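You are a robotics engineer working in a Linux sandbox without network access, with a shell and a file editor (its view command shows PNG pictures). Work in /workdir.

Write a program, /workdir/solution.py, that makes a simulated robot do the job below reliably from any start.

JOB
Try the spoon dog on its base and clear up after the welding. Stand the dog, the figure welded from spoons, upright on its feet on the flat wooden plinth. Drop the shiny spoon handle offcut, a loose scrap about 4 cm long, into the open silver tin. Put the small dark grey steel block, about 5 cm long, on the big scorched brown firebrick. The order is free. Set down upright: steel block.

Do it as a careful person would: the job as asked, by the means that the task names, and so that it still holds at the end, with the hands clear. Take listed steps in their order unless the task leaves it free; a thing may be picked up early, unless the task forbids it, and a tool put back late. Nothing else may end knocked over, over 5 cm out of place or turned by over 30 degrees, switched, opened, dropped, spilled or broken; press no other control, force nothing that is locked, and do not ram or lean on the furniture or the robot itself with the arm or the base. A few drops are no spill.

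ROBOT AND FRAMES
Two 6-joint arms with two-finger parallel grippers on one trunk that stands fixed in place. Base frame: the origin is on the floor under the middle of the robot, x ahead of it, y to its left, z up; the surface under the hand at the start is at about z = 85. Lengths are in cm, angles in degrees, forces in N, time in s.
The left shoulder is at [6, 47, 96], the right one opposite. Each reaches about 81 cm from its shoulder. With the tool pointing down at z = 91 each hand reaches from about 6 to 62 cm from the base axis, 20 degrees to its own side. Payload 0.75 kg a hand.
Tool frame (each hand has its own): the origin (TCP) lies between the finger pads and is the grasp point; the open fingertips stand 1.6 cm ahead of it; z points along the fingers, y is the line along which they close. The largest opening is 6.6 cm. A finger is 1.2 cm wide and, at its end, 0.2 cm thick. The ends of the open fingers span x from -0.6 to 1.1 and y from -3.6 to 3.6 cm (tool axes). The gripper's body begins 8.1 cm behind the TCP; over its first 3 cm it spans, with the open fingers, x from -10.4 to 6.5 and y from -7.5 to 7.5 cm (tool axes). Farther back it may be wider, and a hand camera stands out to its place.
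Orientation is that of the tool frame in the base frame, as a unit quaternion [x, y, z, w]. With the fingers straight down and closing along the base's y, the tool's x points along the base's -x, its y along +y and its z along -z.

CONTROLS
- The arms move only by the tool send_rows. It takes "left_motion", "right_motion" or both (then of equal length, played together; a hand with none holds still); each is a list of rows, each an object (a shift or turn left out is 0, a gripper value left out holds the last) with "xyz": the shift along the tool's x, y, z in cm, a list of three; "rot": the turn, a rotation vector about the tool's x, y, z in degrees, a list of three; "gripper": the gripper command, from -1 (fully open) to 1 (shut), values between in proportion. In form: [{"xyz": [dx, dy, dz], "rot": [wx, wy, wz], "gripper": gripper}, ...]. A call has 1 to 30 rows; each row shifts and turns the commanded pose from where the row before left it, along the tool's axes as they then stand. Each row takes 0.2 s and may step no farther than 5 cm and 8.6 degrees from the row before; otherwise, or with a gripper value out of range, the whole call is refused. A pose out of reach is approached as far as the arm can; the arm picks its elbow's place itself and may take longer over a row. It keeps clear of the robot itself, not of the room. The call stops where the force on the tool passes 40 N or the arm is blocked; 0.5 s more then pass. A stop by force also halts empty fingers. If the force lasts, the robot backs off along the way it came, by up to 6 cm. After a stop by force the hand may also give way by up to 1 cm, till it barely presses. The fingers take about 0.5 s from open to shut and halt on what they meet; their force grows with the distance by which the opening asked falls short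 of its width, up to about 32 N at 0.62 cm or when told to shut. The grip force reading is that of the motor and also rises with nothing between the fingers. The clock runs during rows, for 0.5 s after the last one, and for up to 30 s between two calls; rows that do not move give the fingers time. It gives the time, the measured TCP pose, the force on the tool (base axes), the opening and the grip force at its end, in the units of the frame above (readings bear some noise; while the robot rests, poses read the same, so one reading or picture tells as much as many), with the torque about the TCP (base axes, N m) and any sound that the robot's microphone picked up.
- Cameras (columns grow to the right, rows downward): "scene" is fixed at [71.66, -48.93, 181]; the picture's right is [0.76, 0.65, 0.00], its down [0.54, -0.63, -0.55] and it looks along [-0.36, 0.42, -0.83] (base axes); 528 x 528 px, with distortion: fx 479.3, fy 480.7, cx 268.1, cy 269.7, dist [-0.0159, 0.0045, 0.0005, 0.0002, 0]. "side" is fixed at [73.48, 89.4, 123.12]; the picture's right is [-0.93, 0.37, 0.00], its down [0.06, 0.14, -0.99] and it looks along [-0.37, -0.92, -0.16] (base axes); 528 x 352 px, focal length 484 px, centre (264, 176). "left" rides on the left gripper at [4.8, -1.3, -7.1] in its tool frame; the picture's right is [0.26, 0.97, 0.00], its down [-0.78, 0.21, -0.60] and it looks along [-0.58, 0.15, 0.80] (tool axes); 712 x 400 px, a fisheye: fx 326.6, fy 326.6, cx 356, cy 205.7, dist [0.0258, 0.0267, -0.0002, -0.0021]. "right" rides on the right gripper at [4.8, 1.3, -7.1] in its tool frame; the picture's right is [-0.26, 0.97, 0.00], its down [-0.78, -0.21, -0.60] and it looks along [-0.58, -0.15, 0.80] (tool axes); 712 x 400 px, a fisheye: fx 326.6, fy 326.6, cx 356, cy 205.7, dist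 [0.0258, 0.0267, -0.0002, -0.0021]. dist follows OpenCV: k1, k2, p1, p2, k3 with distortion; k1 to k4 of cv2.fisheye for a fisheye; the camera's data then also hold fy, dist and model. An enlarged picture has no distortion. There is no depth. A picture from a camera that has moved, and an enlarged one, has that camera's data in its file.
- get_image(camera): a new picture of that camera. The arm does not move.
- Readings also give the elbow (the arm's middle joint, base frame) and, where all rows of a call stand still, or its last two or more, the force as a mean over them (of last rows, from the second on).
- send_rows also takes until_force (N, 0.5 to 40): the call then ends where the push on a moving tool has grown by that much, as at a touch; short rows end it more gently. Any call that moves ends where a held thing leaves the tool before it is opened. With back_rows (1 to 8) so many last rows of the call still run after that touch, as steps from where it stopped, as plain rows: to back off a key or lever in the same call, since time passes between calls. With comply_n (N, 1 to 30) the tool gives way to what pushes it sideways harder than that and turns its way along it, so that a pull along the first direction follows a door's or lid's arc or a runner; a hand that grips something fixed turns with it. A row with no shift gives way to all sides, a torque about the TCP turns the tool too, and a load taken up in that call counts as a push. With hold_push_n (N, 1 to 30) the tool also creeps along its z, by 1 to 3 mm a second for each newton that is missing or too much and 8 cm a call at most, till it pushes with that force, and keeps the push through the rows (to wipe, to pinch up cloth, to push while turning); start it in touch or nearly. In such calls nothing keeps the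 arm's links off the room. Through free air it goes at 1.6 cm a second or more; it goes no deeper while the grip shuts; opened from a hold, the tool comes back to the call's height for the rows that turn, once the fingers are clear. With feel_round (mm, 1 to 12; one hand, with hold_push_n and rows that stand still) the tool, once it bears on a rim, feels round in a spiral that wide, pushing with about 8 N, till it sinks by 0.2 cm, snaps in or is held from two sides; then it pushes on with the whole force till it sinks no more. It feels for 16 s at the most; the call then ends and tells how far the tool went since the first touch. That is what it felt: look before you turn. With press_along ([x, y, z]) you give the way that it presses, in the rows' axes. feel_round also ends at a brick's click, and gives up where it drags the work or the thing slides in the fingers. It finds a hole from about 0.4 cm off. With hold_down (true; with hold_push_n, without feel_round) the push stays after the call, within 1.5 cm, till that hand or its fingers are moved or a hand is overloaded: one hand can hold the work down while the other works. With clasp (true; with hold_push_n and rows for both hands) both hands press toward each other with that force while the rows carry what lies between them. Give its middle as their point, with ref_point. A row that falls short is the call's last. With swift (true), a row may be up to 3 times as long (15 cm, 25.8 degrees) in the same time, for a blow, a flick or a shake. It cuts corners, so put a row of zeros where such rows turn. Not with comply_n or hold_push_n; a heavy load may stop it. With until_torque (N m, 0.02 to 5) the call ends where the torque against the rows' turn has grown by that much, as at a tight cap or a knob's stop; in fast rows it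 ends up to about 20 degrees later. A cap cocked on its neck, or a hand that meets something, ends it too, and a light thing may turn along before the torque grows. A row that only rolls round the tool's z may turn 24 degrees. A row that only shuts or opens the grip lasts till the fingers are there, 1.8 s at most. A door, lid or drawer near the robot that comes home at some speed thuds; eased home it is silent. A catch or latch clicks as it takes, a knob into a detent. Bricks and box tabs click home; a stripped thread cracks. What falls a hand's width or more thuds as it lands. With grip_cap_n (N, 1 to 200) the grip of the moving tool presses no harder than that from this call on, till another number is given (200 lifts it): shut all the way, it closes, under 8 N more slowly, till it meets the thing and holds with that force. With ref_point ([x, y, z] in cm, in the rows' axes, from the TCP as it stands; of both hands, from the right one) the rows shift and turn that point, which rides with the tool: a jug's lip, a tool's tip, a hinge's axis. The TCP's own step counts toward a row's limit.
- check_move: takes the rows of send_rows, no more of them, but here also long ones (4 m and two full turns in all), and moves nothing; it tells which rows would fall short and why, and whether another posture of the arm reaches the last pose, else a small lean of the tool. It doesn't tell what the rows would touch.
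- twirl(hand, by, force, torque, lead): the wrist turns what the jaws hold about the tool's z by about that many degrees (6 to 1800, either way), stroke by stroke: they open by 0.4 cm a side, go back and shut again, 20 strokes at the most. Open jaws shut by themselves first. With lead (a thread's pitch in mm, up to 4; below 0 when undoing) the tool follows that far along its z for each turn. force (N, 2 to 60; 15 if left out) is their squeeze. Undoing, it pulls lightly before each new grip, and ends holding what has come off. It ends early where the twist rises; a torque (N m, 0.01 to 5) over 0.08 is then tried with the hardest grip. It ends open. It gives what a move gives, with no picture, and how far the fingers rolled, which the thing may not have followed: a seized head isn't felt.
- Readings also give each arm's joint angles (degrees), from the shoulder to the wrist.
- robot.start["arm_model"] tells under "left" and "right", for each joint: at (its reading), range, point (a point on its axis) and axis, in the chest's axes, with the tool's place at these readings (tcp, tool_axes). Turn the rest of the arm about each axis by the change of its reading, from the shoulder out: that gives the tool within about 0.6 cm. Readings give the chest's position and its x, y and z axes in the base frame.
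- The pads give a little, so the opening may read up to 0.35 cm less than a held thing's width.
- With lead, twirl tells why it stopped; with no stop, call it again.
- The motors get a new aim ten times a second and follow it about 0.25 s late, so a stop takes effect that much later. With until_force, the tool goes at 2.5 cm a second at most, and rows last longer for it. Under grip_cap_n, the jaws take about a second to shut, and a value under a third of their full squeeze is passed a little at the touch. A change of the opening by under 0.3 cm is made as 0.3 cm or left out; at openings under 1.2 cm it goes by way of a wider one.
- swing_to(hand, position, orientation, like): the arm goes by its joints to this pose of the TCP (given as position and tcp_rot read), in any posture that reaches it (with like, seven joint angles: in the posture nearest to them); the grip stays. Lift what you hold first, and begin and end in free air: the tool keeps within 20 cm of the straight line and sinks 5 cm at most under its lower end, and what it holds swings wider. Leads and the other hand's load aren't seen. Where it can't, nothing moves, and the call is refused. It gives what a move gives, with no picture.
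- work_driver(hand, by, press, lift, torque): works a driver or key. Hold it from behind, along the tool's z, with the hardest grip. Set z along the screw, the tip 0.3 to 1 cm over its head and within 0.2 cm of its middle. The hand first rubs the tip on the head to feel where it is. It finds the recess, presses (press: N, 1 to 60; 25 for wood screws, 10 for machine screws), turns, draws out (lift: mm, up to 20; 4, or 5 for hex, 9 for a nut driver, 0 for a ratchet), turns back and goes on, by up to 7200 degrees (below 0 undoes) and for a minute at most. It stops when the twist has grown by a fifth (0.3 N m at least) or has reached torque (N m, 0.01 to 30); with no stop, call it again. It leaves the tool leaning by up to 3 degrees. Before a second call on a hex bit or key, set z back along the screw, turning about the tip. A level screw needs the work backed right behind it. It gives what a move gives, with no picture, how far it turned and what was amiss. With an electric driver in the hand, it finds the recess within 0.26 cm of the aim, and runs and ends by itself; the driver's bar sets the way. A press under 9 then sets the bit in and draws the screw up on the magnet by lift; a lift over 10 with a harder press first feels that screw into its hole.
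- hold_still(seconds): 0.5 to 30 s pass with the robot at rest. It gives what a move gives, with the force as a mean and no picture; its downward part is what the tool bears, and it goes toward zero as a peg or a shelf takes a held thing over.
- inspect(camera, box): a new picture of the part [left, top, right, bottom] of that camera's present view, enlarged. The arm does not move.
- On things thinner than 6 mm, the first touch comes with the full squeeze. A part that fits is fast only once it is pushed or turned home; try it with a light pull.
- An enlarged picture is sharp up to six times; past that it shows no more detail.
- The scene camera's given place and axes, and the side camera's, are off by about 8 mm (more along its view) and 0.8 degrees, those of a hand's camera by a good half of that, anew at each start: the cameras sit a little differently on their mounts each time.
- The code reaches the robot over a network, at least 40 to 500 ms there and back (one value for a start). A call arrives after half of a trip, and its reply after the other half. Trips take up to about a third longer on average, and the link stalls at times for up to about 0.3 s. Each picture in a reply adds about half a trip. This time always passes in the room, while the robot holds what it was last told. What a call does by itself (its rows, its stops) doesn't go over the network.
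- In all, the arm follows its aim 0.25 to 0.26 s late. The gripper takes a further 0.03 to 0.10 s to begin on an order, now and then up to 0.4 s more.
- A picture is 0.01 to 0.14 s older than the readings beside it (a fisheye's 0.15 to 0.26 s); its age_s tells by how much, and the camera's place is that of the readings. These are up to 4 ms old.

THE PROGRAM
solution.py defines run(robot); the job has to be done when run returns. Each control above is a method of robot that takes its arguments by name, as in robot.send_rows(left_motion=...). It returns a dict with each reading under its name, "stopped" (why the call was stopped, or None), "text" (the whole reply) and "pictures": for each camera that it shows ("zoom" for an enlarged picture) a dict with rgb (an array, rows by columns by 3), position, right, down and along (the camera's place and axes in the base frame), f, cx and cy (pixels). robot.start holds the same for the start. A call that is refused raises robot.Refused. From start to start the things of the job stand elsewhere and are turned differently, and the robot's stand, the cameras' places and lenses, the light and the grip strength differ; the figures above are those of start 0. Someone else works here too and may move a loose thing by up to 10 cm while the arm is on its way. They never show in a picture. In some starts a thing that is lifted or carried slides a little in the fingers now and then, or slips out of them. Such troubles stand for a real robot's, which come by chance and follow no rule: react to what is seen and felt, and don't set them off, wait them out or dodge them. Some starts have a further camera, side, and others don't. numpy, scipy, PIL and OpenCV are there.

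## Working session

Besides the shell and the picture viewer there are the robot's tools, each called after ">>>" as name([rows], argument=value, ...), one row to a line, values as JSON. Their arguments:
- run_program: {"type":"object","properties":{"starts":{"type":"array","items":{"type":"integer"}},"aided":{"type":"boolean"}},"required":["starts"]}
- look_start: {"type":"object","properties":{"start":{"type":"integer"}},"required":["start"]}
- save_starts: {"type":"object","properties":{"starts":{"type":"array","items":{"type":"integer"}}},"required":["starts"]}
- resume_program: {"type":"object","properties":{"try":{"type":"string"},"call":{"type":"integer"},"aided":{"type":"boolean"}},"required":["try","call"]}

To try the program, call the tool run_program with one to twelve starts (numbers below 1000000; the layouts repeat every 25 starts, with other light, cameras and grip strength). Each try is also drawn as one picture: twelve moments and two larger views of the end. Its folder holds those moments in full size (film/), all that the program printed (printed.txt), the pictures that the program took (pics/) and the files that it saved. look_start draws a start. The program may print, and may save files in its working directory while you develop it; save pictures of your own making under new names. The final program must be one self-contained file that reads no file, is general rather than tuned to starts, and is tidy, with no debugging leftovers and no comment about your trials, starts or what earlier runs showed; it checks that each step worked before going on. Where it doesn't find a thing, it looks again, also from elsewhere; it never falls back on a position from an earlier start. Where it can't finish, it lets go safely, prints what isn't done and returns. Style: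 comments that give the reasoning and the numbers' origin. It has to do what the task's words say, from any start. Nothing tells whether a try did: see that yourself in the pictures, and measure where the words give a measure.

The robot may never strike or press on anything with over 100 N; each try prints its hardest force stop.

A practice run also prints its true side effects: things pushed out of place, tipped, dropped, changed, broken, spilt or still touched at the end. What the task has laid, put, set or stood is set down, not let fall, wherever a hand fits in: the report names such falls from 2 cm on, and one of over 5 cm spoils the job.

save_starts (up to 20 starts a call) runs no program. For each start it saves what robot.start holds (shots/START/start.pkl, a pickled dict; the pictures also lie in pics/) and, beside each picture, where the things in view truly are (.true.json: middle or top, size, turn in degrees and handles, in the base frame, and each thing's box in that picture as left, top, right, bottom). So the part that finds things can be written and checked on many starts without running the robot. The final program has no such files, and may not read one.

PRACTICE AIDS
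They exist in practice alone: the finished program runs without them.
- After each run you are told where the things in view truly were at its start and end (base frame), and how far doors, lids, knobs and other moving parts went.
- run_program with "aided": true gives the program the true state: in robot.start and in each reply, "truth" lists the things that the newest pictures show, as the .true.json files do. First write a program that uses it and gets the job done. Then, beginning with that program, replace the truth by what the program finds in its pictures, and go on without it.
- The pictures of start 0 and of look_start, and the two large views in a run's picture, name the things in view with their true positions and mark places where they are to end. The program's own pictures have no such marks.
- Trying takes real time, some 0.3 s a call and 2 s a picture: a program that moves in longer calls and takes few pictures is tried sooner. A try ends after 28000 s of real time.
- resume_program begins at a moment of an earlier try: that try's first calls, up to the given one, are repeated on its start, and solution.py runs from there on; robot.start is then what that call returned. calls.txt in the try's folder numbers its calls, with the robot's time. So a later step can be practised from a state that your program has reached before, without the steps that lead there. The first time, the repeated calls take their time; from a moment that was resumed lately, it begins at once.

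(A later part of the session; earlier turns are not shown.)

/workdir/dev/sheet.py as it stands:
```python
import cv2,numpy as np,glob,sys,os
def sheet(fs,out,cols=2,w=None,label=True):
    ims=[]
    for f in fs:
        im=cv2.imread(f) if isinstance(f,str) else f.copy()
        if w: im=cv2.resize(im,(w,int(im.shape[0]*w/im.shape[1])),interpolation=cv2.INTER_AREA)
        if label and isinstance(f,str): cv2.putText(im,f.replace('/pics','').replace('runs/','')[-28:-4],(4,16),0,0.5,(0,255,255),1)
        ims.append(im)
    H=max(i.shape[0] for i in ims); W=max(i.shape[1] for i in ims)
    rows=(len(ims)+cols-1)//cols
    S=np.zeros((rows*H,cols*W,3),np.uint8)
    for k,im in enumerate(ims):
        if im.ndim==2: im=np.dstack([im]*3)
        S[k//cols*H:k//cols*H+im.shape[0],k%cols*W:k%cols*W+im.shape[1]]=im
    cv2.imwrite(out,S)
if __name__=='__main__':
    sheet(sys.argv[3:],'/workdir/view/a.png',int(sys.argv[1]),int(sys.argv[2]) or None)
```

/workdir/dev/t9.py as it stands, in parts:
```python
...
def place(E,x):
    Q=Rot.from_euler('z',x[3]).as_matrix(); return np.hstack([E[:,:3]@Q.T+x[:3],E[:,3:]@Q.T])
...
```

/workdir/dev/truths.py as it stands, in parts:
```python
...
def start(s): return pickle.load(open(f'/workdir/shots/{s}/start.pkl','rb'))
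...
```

View /workdir/view/a.png

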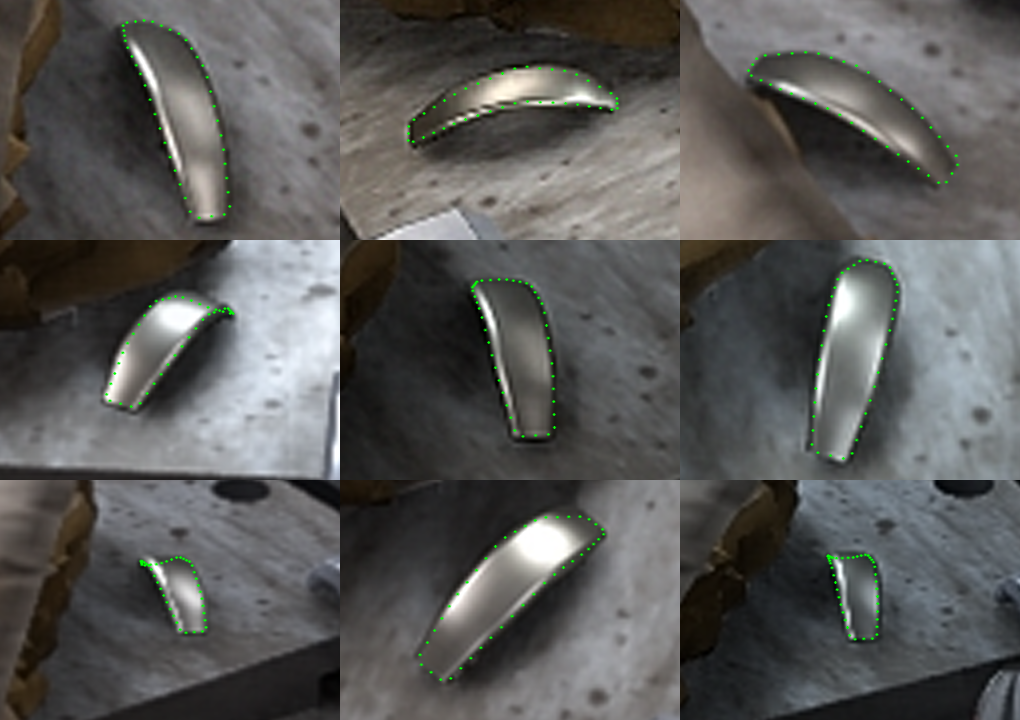

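```bash
cd /workdir
mkdir -p src; cat > src/a_geometry.py <<'E'
import copy

import cv2
import numpy as np
from scipy.spatial import cKDTree
from scipy.spatial.transform import Rotation

# ------------------------------------------------------------------ geometry
# Lengths are in cm. A pose is a 4 x 4 matrix. A "twist" is a small shift and a
# small turn (rotation vector, radians) along the base's axes.

X, Y, Z = np.eye(3)


def unit(v):
    return v / np.linalg.norm(v, axis=-1, keepdims=True).clip(1e-9)


def turn(axis, degrees):
    return Rotation.from_rotvec(np.radians(degrees) * np.asarray(axis, float)).as_matrix()


def pose(position=(0, 0, 0), axes=np.eye(3)):
    T = np.eye(4)
    T[:3, :3], T[:3, 3] = axes, position
    return T


def shifted(T, shift):
    return pose(T[:3, 3] + shift, T[:3, :3])


def apply(T, points):
    return np.asarray(points, float) @ T[:3, :3].T + T[:3, 3]


def inverse(T):
    return np.linalg.inv(T)


def heading(T):
    return np.degrees(np.arctan2(T[1, 0], T[0, 0]))


def twisted(T, twist):
    """The pose T, turned about its own origin and shifted."""
    return pose(T[:3, 3] + twist[:3], Rotation.from_rotvec(twist[3:]).as_matrix() @ T[:3, :3])


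def twist_between(A, B):
    """The twist that takes pose A to pose B."""
    return np.r_[B[:3, 3] - A[:3, 3], Rotation.from_matrix(B[:3, :3] @ A[:3, :3].T).as_rotvec()]


def apart(A, B):
    """Distance (cm) and angle (degrees) between two poses."""
    twist = twist_between(A, B)
    return np.linalg.norm(twist[:3]), np.degrees(np.linalg.norm(twist[3:]))


def line(A, B, step=1.0, degrees=3.0):
    """Poses along the straight way from A (left out) to B."""
    distance, angle = apart(A, B)
    count = int(max(1, np.ceil(distance / step), np.ceil(angle / degrees)))
    twist = twist_between(A, B)
    return [twisted(A, twist * (k + 1) / count) for k in range(count)]


class View:
    """A picture and its camera; frame is the camera's pose (right, down, along)."""

    def __init__(self, picture):
        self.rgb = np.ascontiguousarray(picture["rgb"])
        u, _, vt = np.linalg.svd(np.column_stack([picture[k] for k in ("right", "down", "along")]))
        self.frame = pose(picture["position"], u @ vt)
        self.focal = np.array([picture["f"], picture.get("fy", picture["f"])], float)
        self.centre = np.array([picture["cx"], picture["cy"]], float)
        self.lens = picture.get("model")
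        self.dist = np.array(picture.get("dist", np.zeros(5)), float)
        # In logarithms a contrast is the same in light and in shade; the 30
        # keeps the grain of the blacks from counting as contrast.
        self.tone = cv2.GaussianBlur(np.log(self.rgb.astype(np.float32) + 30), (0, 0), 0.7)
        self.open = np.ones(self.rgb.shape[:2], np.uint8)  # 0 where the robot hides the room

    @property
    def eye(self):
        return self.frame[:3, 3]

    def at(self, frame):
        """The same picture, taken from a corrected place."""
        other = copy.copy(self)
        other.frame = frame
        return other

    def project(self, points):
        q = (np.asarray(points, float) - self.eye) @ self.frame[:3, :3]
        k = self.dist
        if self.lens == "fisheye":
            r = np.hypot(q[..., 0], q[..., 1]) + 1e-9
            angle = np.arctan2(r, q[..., 2])
            a2 = np.minimum(angle, 1.5) ** 2
            xy = q[..., :2] * (angle * (1 + a2 * (k[0] + a2 * (k[1] + a2 * (k[2] + a2 * k[3])))) / r)[..., None]
        else:
            xy = q[..., :2] / np.maximum(q[..., 2:], 1e-3)
            if self.lens == "radial":
                x, y = xy[..., 0], xy[..., 1]
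                r2 = np.minimum(x * x + y * y, 1.5)
                gain = 1 + r2 * (k[0] + r2 * (k[1] + r2 * k[4]))
                xy = np.stack([x * gain + 2 * k[2] * x * y + k[3] * (r2 + 2 * x * x),
                               y * gain + 2 * k[3] * x * y + k[2] * (r2 + 2 * y * y)], -1)
        return (xy * self.focal + self.centre).clip(-1e4, 1e4)

    def sample(self, image, uv):
        """Values of a picture-sized array at the pixels uv (0 outside the picture)."""
        flat = uv.reshape(-1, uv.shape[-2], 2).astype(np.float32)
        values = cv2.remap(image, flat[..., 0], flat[..., 1], cv2.INTER_LINEAR)
        return values.reshape(uv.shape[:-1] + image.shape[2:])

    def shows(self, uv):
        height, width = self.open.shape
        within = (uv > 4).all(-1) & (uv[..., 0] < width - 5) & (uv[..., 1] < height - 5)
        return within & (self.sample(self.open, uv) > 0)

E
cat > src/d_arm.py <<'E'

# ---------------------------------------------------------------------- arms
# Link lengths and the elbow's set-off are those of robot.start["arm_model"].

UPPER_ARM, FOREARM, HAND, SET_OFF = 30.58, 30.0, 20.0, 11.23
FULL_GAP = 6.6
TOOL_AXES = np.column_stack([-Z, Y, X])  # the tool's axes in those of the last link
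DOWN = np.column_stack([-X, Y, -Z])


def forward(shoulder, q):
    """Tool pose, and a point on and the axis of each joint, at the angles q (degrees)."""
    swing = turn(Z, q[0])
    elbow = shoulder + swing @ turn(Y, q[1] + SET_OFF) @ Z * UPPER_ARM
    fore = swing @ turn(Y, q[1] + q[2] - 90)
    wrist = elbow + fore[:, 0] * FOREARM
    rolled = fore @ turn(X, q[3])
    last = rolled @ turn(Y, q[4]) @ turn(X, q[5])
    points = np.array([shoulder, shoulder, elbow, wrist, wrist, wrist])
    axes = np.array([Z, swing[:, 1], swing[:, 1], fore[:, 0], rolled[:, 1], last[:, 0]])
    return pose(wrist + last[:, 0] * HAND, last @ TOOL_AXES), points, axes


def joint_angles(shoulder, T):
    """The elbow-up posture for the tool pose T; out of reach, the arm is left straight."""
    d = T[:3, 3] - HAND * T[:3, 2] - shoulder
    span = np.linalg.norm(d)
    lean = np.arctan2(np.hypot(d[0], d[1]), d[2])
    upper, fore = (np.arccos(np.clip((a * a + span * span - b * b) / (2 * a * span), -1, 1))
                   for a, b in ((UPPER_ARM, FOREARM), (FOREARM, UPPER_ARM)))
    q0, q1, q2 = np.degrees([np.arctan2(d[1], d[0]), lean - upper, upper + fore]) + [0, -SET_OFF, SET_OFF]
    M = (turn(Z, q0) @ turn(Y, q1 + q2 - 90)).T @ T[:3, :3] @ TOOL_AXES.T
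    wrist = np.arctan2(M[1, 0], -M[2, 0]), np.arccos(M[0, 0].clip(-1, 1)), np.arctan2(M[0, 1], M[0, 2])
    return np.r_[q0, q1, q2, np.degrees(wrist)]

E
cat > build.sh <<'E'
#!/bin/bash
cd /workdir; cat src/*.py $@ > solution.py; python3 -c "import ast;ast.parse(open('/workdir/solution.py').read())"
E
chmod +x build.sh
cat > dev/exp3.py <<'E'
import pickle
def rd(r,h): return pose(r[h+'_position'],Rotation.from_quat(r[h+'_tcp_rot']).as_matrix())
def rows(A,B):
    out=[]
    for T in line(A,B,3,6):
        D=inverse(A)@T; out.append({'xyz':D[:3,3].tolist(),'rot':Rotation.from_matrix(D[:3,:3]).as_rotvec(degrees=True).tolist()}); A=T
    return out
def run(robot):
    tr={t['name']:t for t in robot.start['truth']}
    pc=np.array(tr['welding plate']['centre']); log=[]
    for h,sh in(('right',np.array([6,-47,96.])),('left',np.array([6,47,96.]))):
        home=cmd=rd(robot.start,h)
        print(joint_angles(sh,cmd).round(1),robot.start[h+'_joint angles'])
        T=pose([40,-30 if h=='right' else 35,112],turn(Z,20 if h=='right' else -20)@turn(Y,10)@DOWN)
        T=pose([45,-25 if h=='right' else 35,110],turn(Z,25 if h=='right' else -30)@DOWN)
        r=robot.send_rows(**{h+'_motion':rows(cmd,T)}); cmd=T
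        for g in(-1,-0.4,0.3,1):
            r=robot.send_rows(**{h+'_motion':[{'gripper':g},{},{}]})
            r=robot.get_image(camera=h); log.append((h,g,{k:v for k,v in r.items() if k!='pictures'}))
            v=View(r['pictures'][h])
            rr=robot.hold_still(seconds=0.5); log.append((h,g,rr))
            print(h,g,rr[h+'_finger_gap'],rr[h+'_grip_force'],(inverse(rd(rr,h))@v.frame)[:3,3].round(2),list(r))
            if g in(-1,1):
                for cam in('scene','side'):
                    c=View(robot.start['pictures'][cam]); P=T[:3,3]+[0,0,7]; u,w=c.project(P); s=16*c.focal[0]/np.linalg.norm(P-c.eye)
                    H,W=c.rgb.shape[:2]
                    try: robot.inspect(camera=cam,box=[int(max(0,u-s)),int(max(0,w-s)),int(min(W,u+s)),int(min(H,w+s))])
                    except robot.Refused as e: pass
        r=robot.send_rows(**{h+'_motion':rows(cmd,home)})
    pickle.dump(log,open('log.pkl','wb'))
E
./build.sh dev/exp3.py
```

```text
(no output)
```

>>> run_program(starts=[13,19], aided=true)

```text
start 13: the program ran to its end; ended at 29 s after 36 calls; force stops 0; side effects: none; picture: runs/006_start13/film.png
truly, at the start (base frame, cm): spoon dog middle [43.6, -12.2, 96.2], turned -152.0 degrees; wooden plinth middle [36.6, -36.8, 88.2], turned 18.0 degrees; spoon handle offcut middle [30.4, 9.5, 87.5], turned -112.0 degrees; quench tin middle [70.1, -13.3, 90.7], turned -136.0 degrees; steel block middle [26.5, -14.3, 88.2], turned -42.0 degrees; scorched firebrick middle [41.9, 6.8, 88.5], turned -90.0 degrees; bent spoon leg middle [32.9, 36.7, 91.1], turned -80.0 degrees; teaspoon middle [31.5, 51.0, 85.4], turned -90.0 degrees; teaspoon middle [39.9, 48.5, 85.4], turned -93.0 degrees; welding plate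 middle [38.8, -15.3, 86.0], turned -90.0 degrees; bent spoon leg middle [37.6, 29.5, 91.1], turned -110.0 degrees; teaspoon middle [44.6, 48.0, 85.4], turned -86.0 degrees; spoon handle middle [34.1, 62.5, 85.4], turned to 0.0 degrees (shut 0.0, open 90.0); spoon handle middle [39.2, 61.5, 85.4], turned to 0.0 degrees (shut 0.0, open 90.0); spoon handle middle [44.8, 61.5, 85.4], turned to 0.0 degrees (shut 0.0, open 90.0); earth clamp lever middle [26.3, 20.0, 89.8], turned to -1.0 degrees (shut 0.0, open 22.0)
truly, at the end (base frame, cm): spoon dog middle [43.6, -12.2, 96.2], turned -152.0 degrees; wooden plinth middle [36.6, -36.8, 88.2], turned 18.0 degrees; spoon handle offcut middle [30.4, 9.5, 87.5], turned -112.0 degrees; quench tin middle [70.1, -13.3, 90.7], turned -136.0 degrees; steel block middle [26.5, -14.3, 88.2], turned -42.0 degrees; scorched firebrick middle [41.9, 6.8, 88.5], turned -90.0 degrees; bent spoon leg middle [32.9, 36.7, 91.1], turned -80.0 degrees; teaspoon middle [31.5, 51.0, 85.4], turned -90.0 degrees; teaspoon middle [39.9, 48.5, 85.4], turned -93.0 degrees; welding plate middle [38.8, -15.3, 86.0], turned -90.0 degrees; teaspoon middle [44.6, 48.0, 85.4], turned -86.0 degrees; bent spoon leg middle [37.6, 29.5, 91.1], turned -110.0 degrees; spoon handle middle [34.1, 62.5, 85.4], turned to 0.0 degrees (shut 0.0, open 90.0); spoon handle middle [39.2, 61.5, 85.4], turned to 0.0 degrees (shut 0.0, open 90.0); spoon handle middle [44.8, 61.5, 85.4], turned to 0.0 degrees (shut 0.0, open 90.0); torch trigger middle [54.6, 49.7, 86.4], slid to -0.0 (shut 0.0, open 0.5)
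truly, parts that move: spoon handle turns from 0 (shut) to 90 (open) degrees: 0 at the start, 0 to 0 on the way, 0 at the end; spoon handle turns from 0 (shut) to 90 (open) degrees: 0 at the start, 0 to 0 on the way, 0 at the end; spoon handle turns from 0 (shut) to 90 (open) degrees: 0 at the start, 0 to 0 on the way, 0 at the end; earth clamp lever turns from 0 (shut) to 22 (open) degrees: -1 at the start, -1 to -1 on the way, -1 at the end; torch trigger slides from 0 (shut) to 5 (open) mm: -0 at the start, -0 to -0 on the way, -0 at the end
[ 37.   -5.9  78.8   0.  107.6  36.9] [37.1, -5.9, 0.0, 78.9, -0.1, 107.6, 36.9]
right -1 6.59 0.1 [ 4.83  1.3  -6.99] ['stopped', 'text', 'taken', 'truth', 'pictures']
right -0.4 4.61 0.1 [ 4.83  1.3  -7.02] ['stopped', 'text', 'taken', 'truth', 'pictures']
right 0.3 2.3 0.0 [ 4.79  1.32 -7.  ] ['stopped', 'text', 'taken', 'truth', 'pictures']
right 1 0.0 23.6 [ 4.78  1.33 -7.01] ['stopped', 'text', 'taken', 'truth', 'pictures']
[-1.000e-01 -1.930e+01  9.070e+01  1.000e-01  1.089e+02 -2.000e-01] [0.2, -19.3, 0.0, 90.8, -0.1, 108.9, 0.1]
left -1 6.59 0.1 [ 4.84 -1.24 -7.16] ['stopped', 'text', 'taken', 'truth', 'pictures']
left -0.4 4.61 0.0 [ 4.88 -1.23 -7.18] ['stopped', 'text', 'taken', 'truth', 'pictures']
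left 0.3 2.3 0.1 [ 4.86 -1.24 -7.19] ['stopped', 'text', 'taken', 'truth', 'pictures']
left 1 0.0 23.3 [ 4.84 -1.23 -7.18] ['stopped', 'text', 'taken', 'truth', 'pictures']

start 19: the program ran to its end; ended at 42 s after 36 calls; force stops 0; side effects: none; picture: runs/006_start19/film.png
truly, at the start (base frame, cm): spoon dog middle [43.6, -12.2, 96.2], turned -152.0 degrees; wooden plinth middle [34.4, -31.5, 88.2], turned -175.0 degrees; spoon handle offcut middle [30.4, 9.5, 87.5], turned -112.0 degrees; quench tin middle [72.9, -20.3, 90.7], turned -173.0 degrees; steel block middle [26.8, -11.7, 88.2], turned 175.0 degrees; scorched firebrick middle [41.9, 6.8, 88.5], turned -90.0 degrees; bent spoon leg middle [32.9, 36.7, 91.1], turned -80.0 degrees; teaspoon middle [31.5, 51.0, 85.4], turned -90.0 degrees; welding plate middle [38.7, -15.3, 86.0], turned -90.0 degrees; teaspoon middle [39.9, 48.5, 85.4], turned -93.0 degrees; bent spoon leg middle [37.6, 29.5, 91.1], turned -110.0 degrees; teaspoon middle [44.7, 48.0, 85.4], turned -86.0 degrees; spoon handle middle [34.2, 62.5, 85.4], turned to 0.0 degrees (shut 0.0, open 90.0); spoon handle middle [39.2, 61.5, 85.4], turned to 0.0 degrees (shut 0.0, open 90.0); spoon handle middle [44.8, 61.5, 85.4], turned to 0.0 degrees (shut 0.0, open 90.0); earth clamp lever middle [26.3, 20.0, 89.8], turned to -1.0 degrees (shut 0.0, open 22.0)
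truly, at the end (base frame, cm): spoon dog middle [43.6, -12.2, 96.2], turned -152.0 degrees; wooden plinth middle [34.4, -31.5, 88.2], turned -175.0 degrees; spoon handle offcut middle [30.4, 9.5, 87.5], turned -112.0 degrees; quench tin middle [72.9, -20.3, 90.7], turned -173.0 degrees; steel block middle [26.8, -11.7, 88.2], turned 175.0 degrees; scorched firebrick middle [41.9, 6.8, 88.5], turned -90.0 degrees; bent spoon leg middle [32.9, 36.7, 91.1], turned -80.0 degrees; teaspoon middle [31.5, 51.0, 85.4], turned -90.0 degrees; welding plate middle [38.7, -15.3, 86.0], turned -90.0 degrees; teaspoon middle [39.9, 48.5, 85.4], turned -93.0 degrees; teaspoon middle [44.7, 48.0, 85.4], turned -86.0 degrees; bent spoon leg middle [37.6, 29.5, 91.1], turned -110.0 degrees; spoon handle middle [34.2, 62.5, 85.4], turned to 0.0 degrees (shut 0.0, open 90.0); spoon handle middle [39.2, 61.5, 85.4], turned to 0.0 degrees (shut 0.0, open 90.0); spoon handle middle [44.8, 61.5, 85.4], turned to 0.0 degrees (shut 0.0, open 90.0); earth clamp lever middle [26.3, 20.0, 89.8], turned to -1.0 degrees (shut 0.0, open 22.0)
truly, parts that move: spoon handle turns from 0 (shut) to 90 (open) degrees: 0 at the start, 0 to 0 on the way, 0 at the end; spoon handle turns from 0 (shut) to 90 (open) degrees: 0 at the start, 0 to 0 on the way, 0 at the end; spoon handle turns from 0 (shut) to 90 (open) degrees: 0 at the start, 0 to 0 on the way, 0 at the end; earth clamp lever turns from 0 (shut) to 22 (open) degrees: -1 at the start, -1 to -1 on the way, -1 at the end; torch trigger slides from 0 (shut) to 5 (open) mm: -0 at the start, -0 to -0 on the way, -0 at the end
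[ 4.92e+01  2.30e+00  6.93e+01 -1.00e-01  1.09e+02  4.91e+01] [49.2, 2.2, 0.0, 69.5, -0.1, 108.9, 49.1]
right -1 6.61 0.1 [ 4.84  1.32 -7.01] ['stopped', 'text', 'taken', 'truth', 'pictures']
right -0.4 4.6 0.1 [ 4.84  1.32 -7.03] ['stopped', 'text', 'taken', 'truth', 'pictures']
right 0.3 2.32 0.1 [ 4.78  1.3  -7.02] ['stopped', 'text', 'taken', 'truth', 'pictures']
right 1 0.0 25.8 [ 4.81  1.29 -7.  ] ['stopped', 'text', 'taken', 'truth', 'pictures']
[-1.00e-01 -1.92e+01  9.07e+01 -0.00e+00  1.09e+02 -2.00e-01] [0.1, -19.3, 0.0, 90.8, 0.0, 108.9, 0.1]
left -1 6.61 0.1 [ 4.85 -1.21 -7.17] ['stopped', 'text', 'taken', 'truth', 'pictures']
left -0.4 4.6 0.2 [ 4.86 -1.18 -7.19] ['stopped', 'text', 'taken', 'truth', 'pictures']
left 0.3 2.32 0.0 [ 4.84 -1.2  -7.18] ['stopped', 'text', 'taken', 'truth', 'pictures']
left 1 0.0 25.8 [ 4.85 -1.23 -7.19] ['stopped', 'text', 'taken', 'truth', 'pictures']
```

```bash
cd /workdir; ls runs/006_start13/pics/*.png | xargs -n1 basename | tr '\n' ' '; P=runs/006_start13/pics; python3 dev/sheet.py 2 0 $(ls $P/*right.png | tail -4) $(ls $P/*left.png | tail -4 | sed -n '1p;3p'); cp view/a.png view/b.png; python3 dev/sheet.py 4 400 $(ls $P/*zoom.png) $(ls runs/006_start19/pics/*zoom.png | head -4)
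```

```text
000_left.png 000_right.png 000_scene.png 000_side.png 003_right.png 005_zoom.png 006_zoom.png 009_right.png 012_right.png 016_right.png 018_zoom.png 019_zoom.png 024_left.png 026_zoom.png 027_zoom.png 029_left.png 033_left.png 036_left.png 039_zoom.png 040_zoom.png 
```

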